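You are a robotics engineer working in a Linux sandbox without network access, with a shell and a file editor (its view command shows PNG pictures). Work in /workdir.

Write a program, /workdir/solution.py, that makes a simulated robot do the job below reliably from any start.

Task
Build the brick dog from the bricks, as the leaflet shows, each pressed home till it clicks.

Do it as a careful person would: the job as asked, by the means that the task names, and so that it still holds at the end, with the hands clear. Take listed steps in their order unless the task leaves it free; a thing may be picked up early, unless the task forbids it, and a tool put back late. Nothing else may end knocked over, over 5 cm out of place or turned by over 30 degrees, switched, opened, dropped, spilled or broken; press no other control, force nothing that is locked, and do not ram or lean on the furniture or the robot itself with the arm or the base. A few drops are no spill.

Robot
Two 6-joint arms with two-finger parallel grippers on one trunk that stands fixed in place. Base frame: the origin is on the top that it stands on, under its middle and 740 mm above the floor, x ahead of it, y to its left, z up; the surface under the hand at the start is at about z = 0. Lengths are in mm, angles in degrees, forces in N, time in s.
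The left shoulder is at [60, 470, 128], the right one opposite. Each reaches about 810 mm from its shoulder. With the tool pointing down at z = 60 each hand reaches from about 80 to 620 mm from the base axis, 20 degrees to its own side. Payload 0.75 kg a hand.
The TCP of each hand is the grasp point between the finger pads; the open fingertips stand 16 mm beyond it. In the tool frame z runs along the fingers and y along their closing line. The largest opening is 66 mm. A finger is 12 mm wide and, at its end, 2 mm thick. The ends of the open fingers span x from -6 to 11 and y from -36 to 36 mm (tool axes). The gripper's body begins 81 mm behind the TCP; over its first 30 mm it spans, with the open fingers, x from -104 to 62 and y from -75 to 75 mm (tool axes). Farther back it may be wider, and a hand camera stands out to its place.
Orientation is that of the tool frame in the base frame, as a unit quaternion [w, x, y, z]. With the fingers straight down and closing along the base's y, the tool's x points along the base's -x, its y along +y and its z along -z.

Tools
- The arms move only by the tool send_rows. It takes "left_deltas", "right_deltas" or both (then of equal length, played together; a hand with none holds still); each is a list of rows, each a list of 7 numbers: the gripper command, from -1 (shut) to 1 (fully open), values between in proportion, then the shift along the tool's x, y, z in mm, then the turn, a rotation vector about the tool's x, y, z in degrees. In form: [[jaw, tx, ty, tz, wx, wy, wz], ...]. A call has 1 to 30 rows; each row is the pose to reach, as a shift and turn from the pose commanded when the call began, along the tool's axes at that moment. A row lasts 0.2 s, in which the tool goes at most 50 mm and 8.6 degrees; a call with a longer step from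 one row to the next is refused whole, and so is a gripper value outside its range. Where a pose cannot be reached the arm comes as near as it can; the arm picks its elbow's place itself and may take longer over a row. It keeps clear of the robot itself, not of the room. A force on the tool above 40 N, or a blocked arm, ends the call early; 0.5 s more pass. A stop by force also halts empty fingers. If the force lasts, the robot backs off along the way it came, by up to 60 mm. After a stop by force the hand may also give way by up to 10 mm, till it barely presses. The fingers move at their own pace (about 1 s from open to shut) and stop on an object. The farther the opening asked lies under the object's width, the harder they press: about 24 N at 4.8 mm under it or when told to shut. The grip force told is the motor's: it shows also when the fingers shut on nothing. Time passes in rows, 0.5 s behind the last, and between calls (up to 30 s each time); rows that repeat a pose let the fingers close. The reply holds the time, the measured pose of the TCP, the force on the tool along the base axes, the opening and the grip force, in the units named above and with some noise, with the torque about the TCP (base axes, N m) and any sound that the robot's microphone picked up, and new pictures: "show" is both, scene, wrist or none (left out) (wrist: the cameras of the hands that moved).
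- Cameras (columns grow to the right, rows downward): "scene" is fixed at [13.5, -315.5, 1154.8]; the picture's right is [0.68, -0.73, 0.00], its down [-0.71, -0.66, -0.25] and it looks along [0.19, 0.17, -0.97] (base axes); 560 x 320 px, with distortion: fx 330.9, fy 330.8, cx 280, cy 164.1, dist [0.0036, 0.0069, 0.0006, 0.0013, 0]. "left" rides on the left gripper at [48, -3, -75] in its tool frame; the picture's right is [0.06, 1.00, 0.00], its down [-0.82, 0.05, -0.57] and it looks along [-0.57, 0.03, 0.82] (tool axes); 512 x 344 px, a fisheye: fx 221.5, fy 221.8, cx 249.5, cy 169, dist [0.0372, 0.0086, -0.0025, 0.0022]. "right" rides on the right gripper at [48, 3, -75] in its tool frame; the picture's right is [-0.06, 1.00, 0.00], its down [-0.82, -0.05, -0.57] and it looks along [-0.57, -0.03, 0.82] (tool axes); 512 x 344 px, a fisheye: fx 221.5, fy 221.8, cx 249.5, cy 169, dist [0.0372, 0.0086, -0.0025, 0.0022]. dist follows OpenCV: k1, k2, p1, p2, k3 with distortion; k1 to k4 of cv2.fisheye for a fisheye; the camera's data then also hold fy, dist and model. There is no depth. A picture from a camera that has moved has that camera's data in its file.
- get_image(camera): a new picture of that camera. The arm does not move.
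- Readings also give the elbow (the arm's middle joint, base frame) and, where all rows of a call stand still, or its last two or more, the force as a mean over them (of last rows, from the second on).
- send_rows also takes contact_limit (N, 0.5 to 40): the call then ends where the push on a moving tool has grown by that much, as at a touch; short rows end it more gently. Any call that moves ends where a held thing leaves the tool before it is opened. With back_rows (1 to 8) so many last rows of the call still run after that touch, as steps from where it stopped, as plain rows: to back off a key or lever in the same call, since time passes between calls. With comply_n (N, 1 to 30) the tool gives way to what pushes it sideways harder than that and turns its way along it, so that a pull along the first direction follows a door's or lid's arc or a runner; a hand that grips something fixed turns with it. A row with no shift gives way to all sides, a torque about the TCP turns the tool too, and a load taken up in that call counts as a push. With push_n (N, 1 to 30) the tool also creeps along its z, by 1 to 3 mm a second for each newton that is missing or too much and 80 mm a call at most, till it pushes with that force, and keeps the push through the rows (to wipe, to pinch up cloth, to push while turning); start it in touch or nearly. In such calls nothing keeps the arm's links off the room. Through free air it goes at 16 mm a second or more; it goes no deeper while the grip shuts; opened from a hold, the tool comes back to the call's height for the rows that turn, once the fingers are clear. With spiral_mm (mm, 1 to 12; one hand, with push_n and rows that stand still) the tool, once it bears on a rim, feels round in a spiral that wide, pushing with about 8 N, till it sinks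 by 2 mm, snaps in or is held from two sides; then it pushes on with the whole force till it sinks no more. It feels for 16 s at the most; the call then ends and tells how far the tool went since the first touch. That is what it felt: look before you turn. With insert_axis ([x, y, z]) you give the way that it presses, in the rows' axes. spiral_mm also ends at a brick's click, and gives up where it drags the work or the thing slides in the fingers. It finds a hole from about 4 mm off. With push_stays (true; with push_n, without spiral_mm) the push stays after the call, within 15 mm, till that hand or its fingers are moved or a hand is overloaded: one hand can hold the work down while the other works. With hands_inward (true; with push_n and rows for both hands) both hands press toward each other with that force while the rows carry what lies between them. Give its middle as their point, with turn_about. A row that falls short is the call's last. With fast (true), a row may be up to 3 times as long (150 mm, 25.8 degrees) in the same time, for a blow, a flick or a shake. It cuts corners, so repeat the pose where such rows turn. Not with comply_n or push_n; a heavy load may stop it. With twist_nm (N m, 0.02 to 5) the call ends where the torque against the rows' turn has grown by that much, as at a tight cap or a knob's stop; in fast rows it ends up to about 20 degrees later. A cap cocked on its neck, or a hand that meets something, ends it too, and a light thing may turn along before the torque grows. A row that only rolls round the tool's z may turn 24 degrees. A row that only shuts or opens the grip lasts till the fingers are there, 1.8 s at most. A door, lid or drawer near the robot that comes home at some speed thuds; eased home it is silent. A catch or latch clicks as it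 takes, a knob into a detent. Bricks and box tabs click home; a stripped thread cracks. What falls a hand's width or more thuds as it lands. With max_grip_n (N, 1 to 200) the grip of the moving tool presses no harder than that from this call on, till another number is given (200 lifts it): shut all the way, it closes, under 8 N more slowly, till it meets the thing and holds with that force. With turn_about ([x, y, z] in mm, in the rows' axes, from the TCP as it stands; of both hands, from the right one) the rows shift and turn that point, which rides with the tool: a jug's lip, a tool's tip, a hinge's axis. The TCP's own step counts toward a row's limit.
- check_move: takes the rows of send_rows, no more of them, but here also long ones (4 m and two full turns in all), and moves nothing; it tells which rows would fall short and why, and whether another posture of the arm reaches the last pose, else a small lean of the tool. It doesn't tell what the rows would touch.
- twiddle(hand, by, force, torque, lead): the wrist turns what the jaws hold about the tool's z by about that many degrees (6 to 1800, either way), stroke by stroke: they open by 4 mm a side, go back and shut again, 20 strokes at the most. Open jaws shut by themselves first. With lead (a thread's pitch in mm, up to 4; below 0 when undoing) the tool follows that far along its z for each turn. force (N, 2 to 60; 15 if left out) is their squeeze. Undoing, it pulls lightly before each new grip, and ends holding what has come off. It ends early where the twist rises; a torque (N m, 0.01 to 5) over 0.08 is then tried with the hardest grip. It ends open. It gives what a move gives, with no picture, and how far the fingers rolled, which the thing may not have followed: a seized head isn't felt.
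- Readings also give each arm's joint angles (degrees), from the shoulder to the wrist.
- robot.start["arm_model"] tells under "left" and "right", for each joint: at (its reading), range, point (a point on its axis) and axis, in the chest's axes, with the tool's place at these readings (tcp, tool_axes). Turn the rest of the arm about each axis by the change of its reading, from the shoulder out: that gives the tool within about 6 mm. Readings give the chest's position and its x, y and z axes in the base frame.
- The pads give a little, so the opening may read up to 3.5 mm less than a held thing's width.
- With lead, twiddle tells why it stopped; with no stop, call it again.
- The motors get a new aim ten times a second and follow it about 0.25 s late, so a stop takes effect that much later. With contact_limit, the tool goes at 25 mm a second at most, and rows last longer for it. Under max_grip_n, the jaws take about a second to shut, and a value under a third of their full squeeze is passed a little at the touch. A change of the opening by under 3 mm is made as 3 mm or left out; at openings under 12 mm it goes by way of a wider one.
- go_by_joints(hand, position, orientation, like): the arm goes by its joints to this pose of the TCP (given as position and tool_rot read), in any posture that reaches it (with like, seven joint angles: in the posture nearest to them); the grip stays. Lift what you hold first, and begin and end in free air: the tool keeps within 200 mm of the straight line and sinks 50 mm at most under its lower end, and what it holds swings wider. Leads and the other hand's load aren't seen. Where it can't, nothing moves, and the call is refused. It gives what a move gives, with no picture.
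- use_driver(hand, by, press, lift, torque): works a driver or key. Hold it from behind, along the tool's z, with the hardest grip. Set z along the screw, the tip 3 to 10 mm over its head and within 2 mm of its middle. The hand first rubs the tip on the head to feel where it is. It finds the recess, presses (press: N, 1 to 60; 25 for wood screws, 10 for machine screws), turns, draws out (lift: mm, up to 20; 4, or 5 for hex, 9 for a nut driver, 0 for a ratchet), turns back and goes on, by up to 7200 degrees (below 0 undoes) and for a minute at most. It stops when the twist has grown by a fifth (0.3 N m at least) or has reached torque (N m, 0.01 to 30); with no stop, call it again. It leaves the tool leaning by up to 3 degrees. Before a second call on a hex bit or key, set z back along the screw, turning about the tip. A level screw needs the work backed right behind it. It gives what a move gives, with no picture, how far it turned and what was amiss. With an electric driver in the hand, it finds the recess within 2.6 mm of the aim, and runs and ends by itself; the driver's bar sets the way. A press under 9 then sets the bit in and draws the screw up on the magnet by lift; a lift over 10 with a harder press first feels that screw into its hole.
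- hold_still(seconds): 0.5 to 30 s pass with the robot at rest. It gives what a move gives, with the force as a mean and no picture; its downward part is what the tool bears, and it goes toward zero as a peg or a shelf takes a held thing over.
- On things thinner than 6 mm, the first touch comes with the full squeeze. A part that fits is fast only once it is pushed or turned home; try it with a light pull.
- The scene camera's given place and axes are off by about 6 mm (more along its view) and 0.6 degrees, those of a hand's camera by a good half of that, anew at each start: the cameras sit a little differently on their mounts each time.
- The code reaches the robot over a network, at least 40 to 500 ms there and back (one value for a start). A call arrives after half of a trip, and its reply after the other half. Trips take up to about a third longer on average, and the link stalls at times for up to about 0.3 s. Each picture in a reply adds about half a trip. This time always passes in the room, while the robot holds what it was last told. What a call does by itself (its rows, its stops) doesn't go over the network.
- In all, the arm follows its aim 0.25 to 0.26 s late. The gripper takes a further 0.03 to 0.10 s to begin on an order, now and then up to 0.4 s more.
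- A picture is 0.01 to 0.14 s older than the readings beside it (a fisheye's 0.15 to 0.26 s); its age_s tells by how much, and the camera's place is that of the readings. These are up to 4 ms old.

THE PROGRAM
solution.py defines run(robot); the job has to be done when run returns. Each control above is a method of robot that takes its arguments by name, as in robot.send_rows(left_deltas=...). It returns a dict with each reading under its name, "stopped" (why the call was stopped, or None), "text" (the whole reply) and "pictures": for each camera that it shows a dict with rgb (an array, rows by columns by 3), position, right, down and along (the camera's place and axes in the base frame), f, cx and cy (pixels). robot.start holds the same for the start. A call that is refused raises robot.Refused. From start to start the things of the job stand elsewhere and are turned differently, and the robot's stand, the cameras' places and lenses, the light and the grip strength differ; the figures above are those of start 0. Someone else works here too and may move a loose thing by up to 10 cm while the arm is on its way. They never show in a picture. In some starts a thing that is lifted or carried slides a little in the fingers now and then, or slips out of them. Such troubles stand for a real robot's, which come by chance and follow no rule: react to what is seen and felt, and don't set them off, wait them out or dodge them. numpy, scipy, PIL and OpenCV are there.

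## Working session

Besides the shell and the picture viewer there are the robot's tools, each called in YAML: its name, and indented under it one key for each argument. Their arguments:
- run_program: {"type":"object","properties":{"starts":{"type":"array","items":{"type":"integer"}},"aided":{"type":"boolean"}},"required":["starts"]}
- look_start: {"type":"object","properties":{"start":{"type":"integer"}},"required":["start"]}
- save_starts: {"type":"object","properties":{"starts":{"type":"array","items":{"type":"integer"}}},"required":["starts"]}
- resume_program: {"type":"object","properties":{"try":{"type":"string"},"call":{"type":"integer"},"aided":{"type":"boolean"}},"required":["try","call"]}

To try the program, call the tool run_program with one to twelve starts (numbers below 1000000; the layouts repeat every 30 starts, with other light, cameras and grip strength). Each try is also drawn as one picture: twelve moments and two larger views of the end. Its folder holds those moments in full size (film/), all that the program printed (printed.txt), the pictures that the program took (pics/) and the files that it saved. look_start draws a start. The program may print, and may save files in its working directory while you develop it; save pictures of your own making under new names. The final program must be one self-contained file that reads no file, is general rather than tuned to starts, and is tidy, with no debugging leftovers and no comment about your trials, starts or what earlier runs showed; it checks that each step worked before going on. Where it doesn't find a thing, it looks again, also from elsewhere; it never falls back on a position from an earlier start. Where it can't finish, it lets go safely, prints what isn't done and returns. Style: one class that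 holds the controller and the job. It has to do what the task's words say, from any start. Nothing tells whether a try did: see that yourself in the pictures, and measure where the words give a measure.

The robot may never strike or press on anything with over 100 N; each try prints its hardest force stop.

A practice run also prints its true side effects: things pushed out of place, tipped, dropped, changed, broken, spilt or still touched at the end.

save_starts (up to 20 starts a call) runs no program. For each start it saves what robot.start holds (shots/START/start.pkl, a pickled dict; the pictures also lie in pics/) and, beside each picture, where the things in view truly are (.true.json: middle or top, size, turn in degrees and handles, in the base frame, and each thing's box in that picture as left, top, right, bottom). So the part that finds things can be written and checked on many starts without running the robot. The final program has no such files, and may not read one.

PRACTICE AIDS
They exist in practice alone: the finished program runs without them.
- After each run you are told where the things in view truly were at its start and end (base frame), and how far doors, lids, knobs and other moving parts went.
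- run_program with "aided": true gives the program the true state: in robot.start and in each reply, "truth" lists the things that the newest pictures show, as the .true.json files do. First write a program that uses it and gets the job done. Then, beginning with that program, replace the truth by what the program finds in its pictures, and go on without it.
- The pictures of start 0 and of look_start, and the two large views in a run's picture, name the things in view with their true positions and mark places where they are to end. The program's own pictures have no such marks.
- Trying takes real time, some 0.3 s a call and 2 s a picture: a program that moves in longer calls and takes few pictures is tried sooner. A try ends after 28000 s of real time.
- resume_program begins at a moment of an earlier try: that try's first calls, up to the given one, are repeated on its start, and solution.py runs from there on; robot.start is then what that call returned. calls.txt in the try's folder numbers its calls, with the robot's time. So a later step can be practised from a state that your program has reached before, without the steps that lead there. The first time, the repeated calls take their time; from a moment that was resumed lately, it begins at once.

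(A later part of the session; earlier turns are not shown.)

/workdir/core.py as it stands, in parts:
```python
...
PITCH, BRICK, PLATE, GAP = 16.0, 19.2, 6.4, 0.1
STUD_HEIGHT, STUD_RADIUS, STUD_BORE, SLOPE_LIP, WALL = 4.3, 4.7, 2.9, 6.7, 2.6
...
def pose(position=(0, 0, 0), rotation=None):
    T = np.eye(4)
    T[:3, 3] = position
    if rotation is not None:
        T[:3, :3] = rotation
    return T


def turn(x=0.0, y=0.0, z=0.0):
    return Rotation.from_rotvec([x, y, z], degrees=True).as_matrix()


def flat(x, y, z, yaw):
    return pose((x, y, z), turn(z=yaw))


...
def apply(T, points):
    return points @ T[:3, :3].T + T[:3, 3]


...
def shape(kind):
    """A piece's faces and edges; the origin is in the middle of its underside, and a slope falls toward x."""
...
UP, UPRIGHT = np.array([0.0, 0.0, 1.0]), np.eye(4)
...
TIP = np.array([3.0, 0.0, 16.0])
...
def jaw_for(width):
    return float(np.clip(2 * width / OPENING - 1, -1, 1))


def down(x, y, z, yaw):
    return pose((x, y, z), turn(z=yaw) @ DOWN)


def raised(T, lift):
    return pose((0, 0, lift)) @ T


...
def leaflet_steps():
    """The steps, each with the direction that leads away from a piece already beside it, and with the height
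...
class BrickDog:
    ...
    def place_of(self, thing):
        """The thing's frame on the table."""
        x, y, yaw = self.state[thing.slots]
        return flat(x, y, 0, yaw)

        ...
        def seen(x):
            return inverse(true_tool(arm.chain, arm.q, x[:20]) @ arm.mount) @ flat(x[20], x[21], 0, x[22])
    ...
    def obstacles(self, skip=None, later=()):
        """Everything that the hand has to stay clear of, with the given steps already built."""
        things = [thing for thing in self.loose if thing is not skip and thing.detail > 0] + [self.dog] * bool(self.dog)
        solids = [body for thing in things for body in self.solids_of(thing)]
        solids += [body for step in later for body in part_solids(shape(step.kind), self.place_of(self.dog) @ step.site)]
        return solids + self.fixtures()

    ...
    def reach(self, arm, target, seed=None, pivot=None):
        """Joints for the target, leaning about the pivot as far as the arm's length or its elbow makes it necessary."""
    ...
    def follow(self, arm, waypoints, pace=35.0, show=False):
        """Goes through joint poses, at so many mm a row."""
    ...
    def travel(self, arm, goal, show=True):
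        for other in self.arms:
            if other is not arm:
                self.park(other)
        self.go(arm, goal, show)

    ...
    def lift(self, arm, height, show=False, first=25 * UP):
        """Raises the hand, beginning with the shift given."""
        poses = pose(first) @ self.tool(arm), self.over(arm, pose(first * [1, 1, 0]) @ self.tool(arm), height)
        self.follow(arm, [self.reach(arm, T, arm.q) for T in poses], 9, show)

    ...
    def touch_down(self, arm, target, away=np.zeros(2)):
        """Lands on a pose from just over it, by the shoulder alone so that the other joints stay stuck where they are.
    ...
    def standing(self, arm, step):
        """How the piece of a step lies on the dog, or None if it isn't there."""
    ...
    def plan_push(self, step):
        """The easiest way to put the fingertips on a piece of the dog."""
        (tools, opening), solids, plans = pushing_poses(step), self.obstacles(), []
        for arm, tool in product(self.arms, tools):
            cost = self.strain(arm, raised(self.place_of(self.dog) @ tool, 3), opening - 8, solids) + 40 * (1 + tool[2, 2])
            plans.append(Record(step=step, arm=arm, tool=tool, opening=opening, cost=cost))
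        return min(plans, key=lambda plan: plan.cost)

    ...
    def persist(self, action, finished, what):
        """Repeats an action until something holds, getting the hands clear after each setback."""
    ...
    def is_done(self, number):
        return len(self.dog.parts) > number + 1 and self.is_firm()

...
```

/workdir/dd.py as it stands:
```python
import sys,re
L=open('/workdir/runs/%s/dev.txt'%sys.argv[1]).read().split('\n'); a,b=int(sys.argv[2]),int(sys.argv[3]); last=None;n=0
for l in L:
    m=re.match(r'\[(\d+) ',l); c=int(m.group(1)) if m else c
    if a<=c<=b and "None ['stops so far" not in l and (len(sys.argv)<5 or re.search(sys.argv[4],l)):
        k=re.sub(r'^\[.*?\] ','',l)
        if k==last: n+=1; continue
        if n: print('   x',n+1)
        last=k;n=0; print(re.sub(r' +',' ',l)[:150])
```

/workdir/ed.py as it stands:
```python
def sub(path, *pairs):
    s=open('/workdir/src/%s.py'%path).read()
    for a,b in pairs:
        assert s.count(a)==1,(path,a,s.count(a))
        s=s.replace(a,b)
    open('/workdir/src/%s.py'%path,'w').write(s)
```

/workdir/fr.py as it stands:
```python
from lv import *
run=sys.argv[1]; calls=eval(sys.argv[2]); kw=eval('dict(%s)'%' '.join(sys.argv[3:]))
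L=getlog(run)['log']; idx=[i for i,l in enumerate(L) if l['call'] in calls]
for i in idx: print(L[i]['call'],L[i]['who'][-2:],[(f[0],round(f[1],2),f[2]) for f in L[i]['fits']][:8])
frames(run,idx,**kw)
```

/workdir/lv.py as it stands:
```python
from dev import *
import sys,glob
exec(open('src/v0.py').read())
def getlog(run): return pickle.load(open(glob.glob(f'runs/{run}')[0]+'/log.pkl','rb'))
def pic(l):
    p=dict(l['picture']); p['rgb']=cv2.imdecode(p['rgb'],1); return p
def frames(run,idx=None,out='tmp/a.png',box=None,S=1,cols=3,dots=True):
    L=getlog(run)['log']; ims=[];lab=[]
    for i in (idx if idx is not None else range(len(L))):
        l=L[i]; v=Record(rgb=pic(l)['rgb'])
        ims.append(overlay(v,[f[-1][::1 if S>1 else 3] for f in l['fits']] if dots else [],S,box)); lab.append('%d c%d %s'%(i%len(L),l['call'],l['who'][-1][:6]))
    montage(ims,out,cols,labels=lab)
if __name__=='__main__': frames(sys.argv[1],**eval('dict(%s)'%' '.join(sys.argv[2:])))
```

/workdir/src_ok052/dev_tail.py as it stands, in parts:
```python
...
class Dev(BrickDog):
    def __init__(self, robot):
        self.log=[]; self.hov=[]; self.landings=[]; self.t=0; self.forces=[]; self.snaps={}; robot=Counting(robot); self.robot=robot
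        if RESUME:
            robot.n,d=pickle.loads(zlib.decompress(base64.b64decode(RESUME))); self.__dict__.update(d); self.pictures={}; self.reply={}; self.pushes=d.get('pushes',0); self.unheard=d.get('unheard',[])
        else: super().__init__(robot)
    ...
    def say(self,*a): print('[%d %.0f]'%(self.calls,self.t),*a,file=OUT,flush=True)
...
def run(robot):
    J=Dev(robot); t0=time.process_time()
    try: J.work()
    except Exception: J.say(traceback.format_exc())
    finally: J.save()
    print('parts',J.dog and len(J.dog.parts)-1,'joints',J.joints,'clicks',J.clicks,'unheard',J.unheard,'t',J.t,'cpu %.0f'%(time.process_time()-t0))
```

```bash
cd /workdir; python dd.py 054_start125 0 130 "press|DONE" | head -20;  python dd.py 054_start125 400 445 | head -30; python fr.py 054_start125 "(192,202,221,237,252,406)" S=1.0 cols=3 | cut -c1-150; ls tmp/a.png; grep -n "def frames" -A25 lv.py | cut -c1-220
```

```text
[60 155] press 4/0.7 10/1.0 17/1.1 21/1.3 23/1.6 29/4.2 click -2/4.2
[62 158] DONE 0 white 2x4 pushes 0 pops 0 asks 0
[84 215] press 6/0.7 10/2.8 click 4/3.0
[86 218] DONE 1 orange 2x4 pushes 0 pops 0 asks 0
[119 273] press 7/0.5 12/0.9 19/0.9 -2/1.0
[128 285] press 6/2.2 9/2.6 11/5.2 click -2/5.2
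[130 288] DONE 2 orange 2x2 pushes 0 pops 0 asks 11
[400 809] UNSEEN dog [('held', 0.57, 171), ('base', 0.18, 1354), ('base', 0.23, 1361), ('base', 0.25, 1179)]
[401 812] lying aside 0.40 above 1.34 [ 0.27 -0.3 1.26 0.13 0.57 -0.04] F 5.6 n 8 m 0.58 0.55
[401 812] seat only
[402 813] press 1/0.1
[403 813] lying aside 0.36 above 1.24 [ 0.21 -0.29 1.18 0.26 0.44 -0.07] F 1.1 n 8 m 0.59 0.56
[406 821] TOP PRESS 4 standing [ 0.37 0.5 -0.34 0.42 0.57 -0.37]
[411 835] reply ['heard: click']
[414 841] DONE 4 black slope pushes 1 pops 0 asks 11
[414 841] THRESHOLD 3
[415 843] TOP PRESS 3 standing [ 0.2 -0.76 -1.45 -0.55 -0.19 0.26]
[420 856] reply ['heard: click']
[423 861] reply ['heard: pop']
[424 862] press 12/0.0 pop -1/0.1
[425 864] DONE 4 black slope pushes 1 pops 1 asks 11
[425 864] THRESHOLD 4
[426 866] TOP PRESS 4 standing [ 0.43 0.46 -1.06 0.29 -0.78 -0.18]
[430 875] reply ['heard: click']
[440 885] reply ['heard: pop', 'stopped in row 1 (right hand): the force on the tool passed its limit at 41 N (the readings are from after the stop); 
[441 886] press 13/-0.0 18/0.0 16/0.0 21/0.0 21/0.0 30/0.0 30/0.0 35/0.0 2/0.1 pop -4/-1.0
[442 888] DONE 4 black slope pushes 0 pops 1 asks 11

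tmp/a.png
7:def frames(run,idx=None,out='tmp/a.png',box=None,S=1,cols=3,dots=True):
8-    L=getlog(run)['log']; ims=[];lab=[]
9-    for i in (idx if idx is not None else range(len(L))):
10-        l=L[i]; v=Record(rgb=pic(l)['rgb'])
11-        ims.append(overlay(v,[f[-1][::1 if S>1 else 3] for f in l['fits']] if dots else [],S,box)); lab.append('%d c%d %s'%(i%len(L),l['call'],l['who'][-1][:6]))
12-    montage(ims,out,cols,labels=lab)
13-if __name__=='__main__': frames(sys.argv[1],**eval('dict(%s)'%' '.join(sys.argv[2:])))Traceback (most recent call last):
  File "/workdir/fr.py", line 2, in <module>
    run=sys.argv[1]; calls=eval(sys.argv[2]); kw=eval('dict(%s)'%' '.join(sys.argv[3:]))
                                                 ~~~~^^^^^^^^^^^^^^^^^^^^^^^^^^^^^^^^^^^
  File "<string>", line 1
    dict(S=1.0 cols=3)
           ^^^^^^^^
SyntaxError: invalid syntax. Perhaps you forgot a comma?
```

```bash
cd /workdir; python fr.py 054_start125 "(192,202,221,237,252,406)" "S=1.0,cols=3,dots=False" | cut -c1-150; ls -la tmp/a.png
```

```text
192 ['standing', 'standing'] [('base', 0.53, 2198)]
202 ['standing', 'standing'] [('base', 0.48, 2212)]
221 ['standing', 'standing'] [('base', 0.46, 2159)]
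237 ['standing', 'standing'] [('base', 0.5, 2162)]
252 ['standing', 'standing'] [('base', 0.47, 2179)]
406 ['standing', 'standing'] [('base', 0.5, 2177)]
-rw-r--r-- 1 agent agent 1468558 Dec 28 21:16 tmp/a.png
```

View /workdir/tmp/a.png

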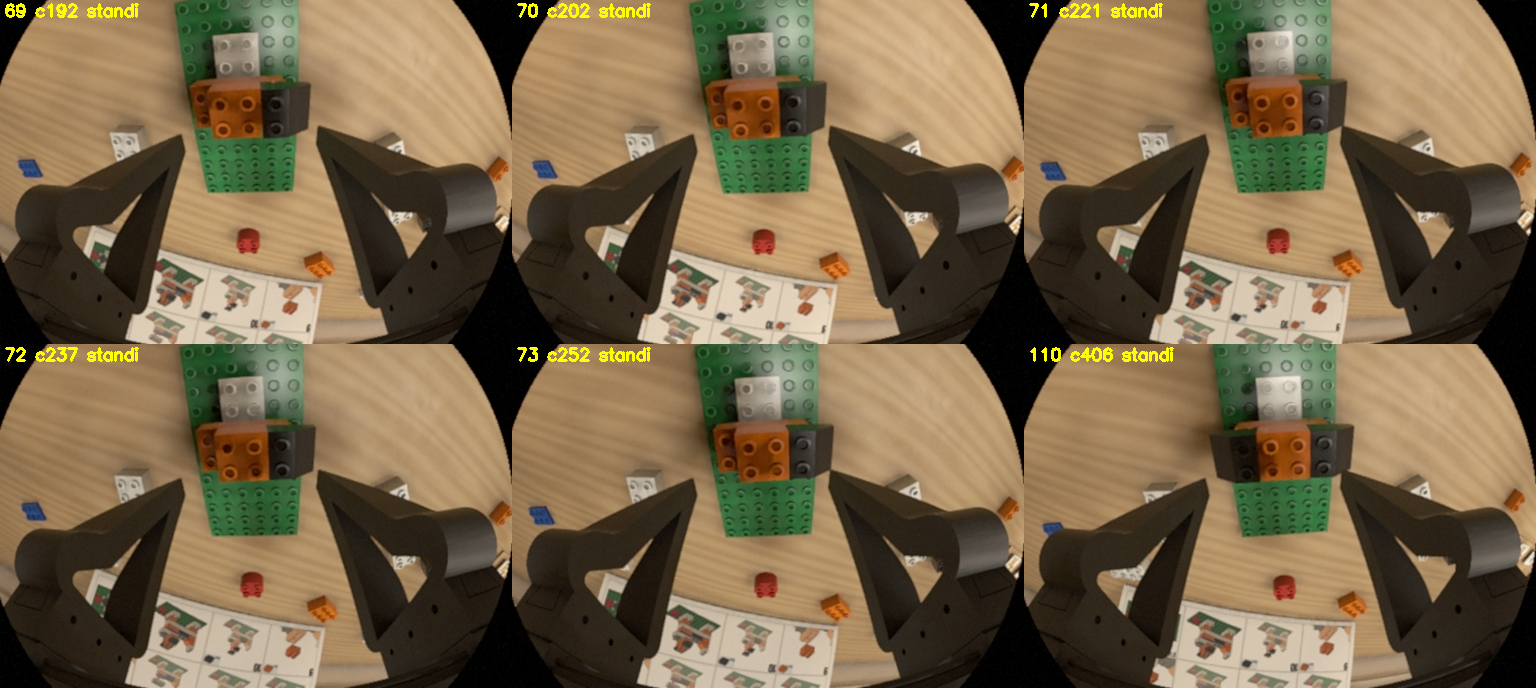

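```bash
cd /workdir; grep -n "joints\b\|\.pops\|\.pushes\|unheard\|MOST_ATTEMPTS\|is_on\b" src/j0.py src/j1.py src/k0.py src/v0.py src/g0.py src/p0.py | cut -c1-190; grep -n "^def down" -A5 src/*.py; grep -n "^def flat" -A4 src/*.py; grep -n "def listen" -A22 src/j0.py; sed -n 1,50p src/j0.py
```

```text
src/j0.py:2:# The soft arms. An arm's errors: six joint offsets, the sag of two joints, and a twist each at the tool and at the base.
src/j0.py:12:MOST_ROWS, MOST_SURVEYS, MOST_ATTEMPTS = 22, 8, 30
src/j0.py:22:    """Where the tool truly is when the joints read q."""
src/j0.py:30:    """How far the command has to lead the joints to bear the arm's weight, and the shoulder's friction going up or down."""
src/j0.py:53:        self.feet, self.walls, self.surveys, self.unheard = [], [], 0, []
src/j0.py:54:        self.joints = self.clicks = self.pops = self.pushes = 0
src/j0.py:78:        self.joints, self.clicks, self.pops = self.joints + clicks - pops, self.clicks + clicks, self.pops + pops
src/j0.py:82:        """Takes in a reply. The joints are found from the tool's pose, which is told more finely."""
src/j0.py:88:            q = solve_joints(arm.chain, arm.reading, told)
src/j0.py:166:        return thing.parts[:max(self.joints, 0) + 1]
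src/j0.py:343:        bent = solve_joints(arm.chain, target, seed)
src/j0.py:405:        """After a stop the commanded pose is known only roughly; a move by joints sets it anew."""
src/j0.py:409:        self.read(self.robot.go_by_joints(hand=arm.hand, position=T[:3, 3].tolist(), orientation=[w, x, y, z],
src/j1.py:20:        """Arms and their joints with the hand free over a point."""
src/j1.py:149:            step.is_on = True
src/j1.py:266:        """Comes to rest at a pose. The joints stick, so they are shaken less and less, and their lead is learnt."""
src/j1.py:310:        start, sounds, force = self.tool(arm), self.clicks + self.pops, 0
src/j1.py:316:            if self.clicks + self.pops > sounds or goal is None or depth > above + (0.6 if gently else 2) or arm.push > limit:
src/j1.py:327:        """Shakes the joints to their angles for a pose just over the goal and aside from it, and learns what lead
src/j1.py:343:        """Lands on a pose from just over it, by the shoulder alone so that the other joints stay stuck where they are.
src/j1.py:568:        self.pushes = 0
src/j1.py:574:        plans = [self.plan_push(step) for step in (tops_of(built) if self.pops else built[-1:])]
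src/j1.py:576:        plan, rounds = plans[self.pushes % len(plans)], self.pushes // len(plans)
src/j1.py:580:        engaged = lying and (is_engaged(lying, 5) if self.pops else is_engaged(lying, 1 - rounds / 2) and lying.aside < 2)
src/j1.py:581:        if not engaged and not step.is_on and (rounds or step is built[-1]):
src/j1.py:591:        self.pushes, step.is_on = self.pushes + 1, False
src/j1.py:595:            self.joints = len(built)
src/j1.py:596:            self.unheard.append(built[-1].kind)
src/j1.py:635:            self.joints, self.pops, self.pushes = len(self.dog.parts) - 1, 0, 0
src/j1.py:662:        for _ in range(MOST_ATTEMPTS):
src/j1.py:679:        return self.joints >= len(self.dog.parts) - 1
src/j1.py:706:            if self.unheard:
src/j1.py:707:                print('The dog is built, but a click is missing since the %s was set.' % ' and the '.join(self.unheard))
src/j1.py:711:            missing = self.steps[min(self.joints, len(self.dog.parts) - 1) if self.dog else 0:]
src/k0.py:43:def solve_joints(chain, target, seed=None):
src/k0.py:44:    """The joints for a pose of the tool, or None."""
src/p0.py:32:                      on_neck=x == 1 and y == 0, overhangs=y != 0, relays=0, is_on=False)
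src/c0.py:8:def down(x, y, z, yaw):
src/c0.py-9-    return pose((x, y, z), turn(z=yaw) @ DOWN)
src/c0.py-10-
src/c0.py-11-def bend(chain, q, errors):
src/c0.py-12-    out = q + errors[:6]
src/c0.py-13-    out[1:3] += errors[6:8] * forward(chain, q)[1][2, 1:3] * 180 / np.pi / 400
--
src/e0.py:27:def down(x,y,z,yaw): return pose((x,y,z),turn(z=yaw)@DOWN)
--
src/g0.py:12:def down(x, y, z, yaw):
src/g0.py-13-    return pose((x, y, z), turn(z=yaw) @ DOWN)
src/g0.py-14-
src/g0.py-15-def raised(T, lift):
src/g0.py-16-    return pose((0, 0, lift)) @ T
src/g0.py-17-
src/v0.py:51:def flat(x, y, z, yaw):
src/v0.py-52-    return pose((x, y, z), turn(z=yaw))
src/v0.py-53-
src/v0.py-54-def inverse(T):
src/v0.py-55-    return pose(-T[:3, :3].T @ T[:3, 3], T[:3, :3].T)
74:    def listen(self, reply):
75-        """Takes in a reply's sounds: a click makes a joint, a pop undoes one."""
76-        heard = ' '.join(re.findall('heard:.*', reply.get('text', '')))
77-        clicks, pops = heard.count('click'), heard.count('pop')
78-        self.joints, self.clicks, self.pops = self.joints + clicks - pops, self.clicks + clicks, self.pops + pops
79-        return reply
80-
81-    def read(self, reply):
82-        """Takes in a reply. The joints are found from the tool's pose, which is told more finely."""
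83-        self.pictures = dict(self.listen(reply).get('pictures') or {})
84-        for arm in self.arms:
85-            arm.reading = quaternion_pose(reply[arm.hand + '_position'], reply[arm.hand + '_tool_rot'])
86-            arm.width, arm.push = reply[arm.hand + '_grip_width'], reply[arm.hand + '_wrist_force'][2]
87-            told = np.array(reply[arm.hand + '_joint angles'], float)[JOINTS]
88-            q = solve_joints(arm.chain, arm.reading, told)
89-            q = told if q is None or np.abs(q - told).max() > 1 else q
90-            if arm.q is not None:
91-                self.cov[arm.slots, arm.slots] += ARM_DRIFT ** 2 * np.linalg.norm(q - arm.q) / 30
92-            arm.q = q
93-
94-    def tool(self, arm, q=None):
95-        return true_tool(arm.chain, arm.q if q is None else q, self.state[arm.slots])
96-

# The soft arms. An arm's errors: six joint offsets, the sag of two joints, and a twist each at the tool and at the base.

ARM_SPREAD = np.array([1.5, 1.5, 1.5, 2, 2, 2.5, 1, 1, 0.7, 0.7, 0.7, 0.2, 0.2, 0.3, 2, 2, 2, 0.4, 0.4, 0.5])
ARM_DRIFT = np.r_[0.03, 0.03, 0.04, 0.06, 0.06, 0.06, np.zeros(8), 0.15, 0.15, 0.15, 0, 0, 0]
SIGHT_NOISE = np.diag(np.array([0.15, 0.15, 0.3, 0.12, 0.12, 0.08]) ** 2)
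DITHER = np.array([0.3, 0, 0.8, 0.5, 0.5, 0.5])
STIFFNESS = np.array([4900, 4900, 4900, 2500, 2500, 2500])  # N mm per degree
HOVER, STANDOFF = 4.8, 6.5  # how high over its landing place, and how far from a neighbour, a brick is shaken
DETOUR = 4.0  # what it is worth, in the planner's costs, to save putting a brick down and taking it anew
SMALLEST_AREA = 350  # square mm; a smaller patch that is wholly in view is a shadow or a glint
MOST_ROWS, MOST_SURVEYS, MOST_ATTEMPTS = 22, 8, 30
SURVEY_ROWS = {'left': (110, 340), 'right': (-110, -320, -500)}
SURVEY_VIEWS = ((290, 6), (330, 24), (230, -8), (230, -30))

def bend(chain, q, errors):
    out = q + errors[:6]
    out[1:3] += errors[6:8] * forward(chain, q)[1][2, 1:3] * 180 / np.pi / 400
    return out

def true_tool(chain, q, errors):
    """Where the tool truly is when the joints read q."""
    return from_twist(errors[14:]) @ forward(chain, bend(chain, q, errors))[0] @ from_twist(errors[8:14])

def slopes(function, x, step=0.01):
    y = function(x)
    return np.array([(function(x + d) - y) / step for d in np.eye(len(x)) * step]).T

def resting_lead(chain, q, rising=0):
    """How far the command has to lead the joints to bear the arm's weight, and the shoulder's friction going up or down."""
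    lever = np.abs(forward(chain, q)[1][2, 1:3]) * 180 / np.pi
    return np.array([0, -0.0022 * lever[0] * (1 + 0.55 * rising), -0.0013 * lever[1], 0, 0, 0])

def joint_path(chain, start, goal, pace):
    motions = [forward(chain, q)[1] @ (goal - start) for q in (start, goal)]
    gap, twist = (max(np.linalg.norm(motion[part]) for motion in motions) for part in (slice(3), slice(3, 6)))
    count = int(np.ceil(max(gap / pace, twist / min(7.5, pace / 2)) - 1e-3))
    return list(np.linspace(start, goal, count + 1)[1:])

class Setback(Exception):
    """Something that another attempt may put right."""

class Defeat(Exception):
    """Something that further attempts will not put right."""

class BrickDog:
    """The controller and the job."""

    def __init__(self, robot):
        self.robot, self.steps = robot, leaflet_steps()
```

```bash
cd /workdir; cat > e4.py <<'E'
from ed import sub
sub('p0',('''def pushing_poses(step):
    """Poses with the fingertips on two rows of studs, and their opening. A hard push on an ear levers the head off,
    so there the second finger stands just over the far side of the head."""
    x, y, z = shape(step.kind).studs.mean(0) + UP * STUD_HEIGHT
    lean, inward, turned, opening = (2, PITCH, 90, 2 * PITCH - 2) if step.overhangs else (0, 0, 0, PITCH - 2)
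    return [step.site @ pose((x, y, z), turn(y=lean)) @ down(-inward, 0, 0, turned + yaw) @ pose(rotation=turn(y=pitch)) @ pose(-TIP)
            for pitch in (0, 8, -8, 16, -16, 24, -24) for yaw in (0, 180)], opening''',
'''def pushing_poses(step, lean):
    """Poses with the fingertips on two rows of studs, one finger leading by the lean, and their opening.
    A push on an ear may lever the head up, so there the second finger stands just over the head's far side."""
    top, opening = step.site @ pose(shape(step.kind).studs.mean(0) + UP * STUD_HEIGHT), PITCH * (1 + step.overhangs) - 2
    top = top @ (pose(rotation=turn(y=4)) @ flat(-PITCH, 0, 0, 90) if step.overhangs else pose(rotation=turn(x=lean)))
    return [top @ down(0, 0, 0, yaw) @ pose(rotation=turn(y=pitch)) @ pose(-TIP)
            for pitch in (0, 8, -8, 16, -16, 24, -24) for yaw in (0, 180)], opening'''))
sub('j0',('''        self.feet, self.walls, self.surveys, self.unheard = [], [], 0, []
        self.joints = self.clicks = self.pops = self.pushes = 0''',
'''        self.feet, self.walls, self.surveys = [], [], 0
        self.joints = self.waived = self.clicks = self.pops = self.pushes = 0'''))
sub('j1',('''    def plan_push(self, step):
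        """The easiest way to put the fingertips on a piece of the dog."""
        (tools, opening), solids, plans = pushing_poses(step), self.obstacles(), []''',
'''    def plan_push(self, step, lean=0):
        """The easiest way to put the fingertips on a piece of the dog."""
        (tools, opening), solids, plans = pushing_poses(step, lean), self.obstacles(), []'''),
('''        opened, so after one it pushes on each piece that has no other over it in turn."""''',
'''        opened, so after one it pushes on each piece that has no other over it in turn. Each round pushes a little
        differently; after the third, the click is waived till the end if the piece looks seated."""'''),
('''        arm, step = plan.arm, plan.step
        self.travel(arm, self.reach(arm, raised(self.place_of(self.dog) @ plan.tool, 30)))''',
'''        leaning = self.plan_push(plan.step, (0, 4, -4)[rounds % 3])
        plan = leaning if leaning.cost < np.inf else plan
        arm, step = plan.arm, plan.step
        self.travel(arm, self.reach(arm, raised(self.place_of(self.dog) @ plan.tool, 30)))'''),
('''        target, above = self.dog.seen @ plan.tool, max(lying.above, 0) if lying else 1.0
''','''        target, above = self.dog.seen @ plan.tool, 1.5 + (max(lying.above, 0) if lying else 1.0)
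'''),
('''            force = min(18 + 10 * rounds, 38) if step.overhangs else 38
            self.press(arm, above + 1, force, force, step.overhangs)''',
'''            force = min(16 + 8 * rounds, 38) if step.overhangs else 38
            self.press(arm, above + 2.5, force, force, step.overhangs)'''),
('''            self.joints = len(built)
            self.unheard.append(built[-1].kind)''',
'''            self.joints, self.waived = len(built), self.waived + len(built) - self.joints'''),
('''            self.joints, self.pops, self.pushes = len(self.dog.parts) - 1, 0, 0
''','''            late = self.joints - (len(self.dog.parts) - 1)
            self.joints, self.waived, self.pops, self.pushes = self.joints - late, max(self.waived - late, 0), 0, 0
'''),
('''    def build(self):
        self.persist(self.find_dog''','''    def build(self):
        """Builds step by step, and then seeks any click that is still missing as it would after a pop."""
        self.persist(self.find_dog'''),
('''lambda: self.is_done(number), 'the ' + self.steps[number].kind)
''','''lambda: self.is_done(number), 'the ' + self.steps[number].kind)
        self.joints, self.waived, self.pops, self.pushes = self.joints - self.waived, 0, self.waived, 0
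        self.persist(self.advance, lambda: self.is_done(len(self.steps) - 1), 'a missing click')
'''),
('''            if self.unheard:
                print('The dog is built, but a click is missing since the %s was set.' % ' and the '.join(self.unheard))''',
'''            if self.waived:
                print('Not finished: all pieces are on, but %d of the clicks have not been heard.' % self.waived)'''))
E
python e4.py; sed -i "s/; self.unheard=d.get('unheard',\[\])/; self.waived=d.get('waived',0)/; s/'unheard',J.unheard/'waived',J.waived/" src/dev_tail.py; grep -n "unheard" src/*.py | cut -c1-150
cat > src/x_ears.py <<'E'

LEAFLET=(('white 2x4',2,0,1,0),('orange 2x4',1,0,4,90),('orange 2x2',1,0,7,0),('black slope',1,-2,7,-90),('black slope',1,2,7,90))
_press,_build=Dev.press,Dev.build
def press(self,arm,above,first,most,gently=False):
    if gently and arm.held:
        self.say('seat only'); f=_press(self,arm,min(above,above-1.2),first,most,gently); return max(f,15)
    return _press(self,arm,above,first,most,gently)
def build(self):
    _build(self)
    for number in (3,4,3):
        self.say('THRESHOLD',number); plan=self.plan_push(self.steps[number]); arm=plan.arm
        self.travel(arm,self.reach(arm,raised(self.place_of(self.dog)@plan.tool,30))); self.standing(arm,plan.step)
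        arm.jaw=jaw_for(plan.opening); target=self.dog.seen@plan.tool
        self.follow(arm,[self.reach(arm,raised(target,15),arm.q)],5); self.touch_down(arm,raised(target,1.5))
        self.press(arm,4,38,38,True); self.lift(arm,30); arm.jaw=1.0
        self.persist(self.advance,lambda: self.is_done(4),'test'); self.say('WAIVED',self.waived); self.joints,self.pops,self.pushes=5,0,0
Dev.press,Dev.build=press,build
E
sh mk.sh src/x_ears.py; python t56.py; cat > t60.py <<'E'
from core import *
np.set_printoptions(suppress=True,precision=2)
S=leaflet_steps()
for n in (15,16,17,12,14):
  for lean in (0,4,-4):
    tools,op=pushing_poses(S[n],lean)
    T=tools[0]
    print(n,lean,[apply(T,np.array([TIP[0],s*(op/2+.8),TIP[2]])) for s in (1,-1)], S[n].site[:3,3])
E
python t60.py
```

```text
unused def __init__
no docstring: ['__init__']
long lines []
15 0 [array([ 16. ,   7.8, 151.5]), array([ 16. ,  -7.8, 151.5])] [ 16.   0. 128.]
15 4 [array([ 16.  ,   7.78, 152.04]), array([ 16.  ,  -7.78, 150.96])] [ 16.   0. 128.]
15 -4 [array([ 16.  ,   7.78, 150.96]), array([ 16.  ,  -7.78, 152.04])] [ 16.   0. 128.]
16 0 [array([ 16.  ,   7.72, 153.72]), array([ 16.  , -23.8 , 151.51])] [ 16. -32. 128.]
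16 4 [array([ 16.  ,   7.72, 153.72]), array([ 16.  , -23.8 , 151.51])] [ 16. -32. 128.]
16 -4 [array([ 16.  ,   7.72, 153.72]), array([ 16.  , -23.8 , 151.51])] [ 16. -32. 128.]
17 0 [array([ 16.  ,  -7.72, 153.72]), array([ 16.  ,  23.8 , 151.51])] [ 16.  32. 128.]
17 4 [array([ 16.  ,  -7.72, 153.72]), array([ 16.  ,  23.8 , 151.51])] [ 16.  32. 128.]
17 -4 [array([ 16.  ,  -7.72, 153.72]), array([ 16.  ,  23.8 , 151.51])] [ 16.  32. 128.]
12 0 [array([-72. ,   7.8, 125.9]), array([-72. ,  -7.8, 125.9])] [-72.    0.  102.4]
12 4 [array([-72.  ,   7.78, 126.44]), array([-72.  ,  -7.78, 125.36])] [-72.    0.  102.4]
12 -4 [array([-72.  ,   7.78, 125.36]), array([-72.  ,  -7.78, 126.44])] [-72.    0.  102.4]
14 0 [array([ 48. ,   7.8, 119.5]), array([ 48. ,  -7.8, 119.5])] [ 48.    0.  108.8]
14 4 [array([ 48.  ,   7.78, 120.04]), array([ 48.  ,  -7.78, 118.96])] [ 48.    0.  108.8]
14 -4 [array([ 48.  ,   7.78, 118.96]), array([ 48.  ,  -7.78, 120.04])] [ 48.    0.  108.8]
```

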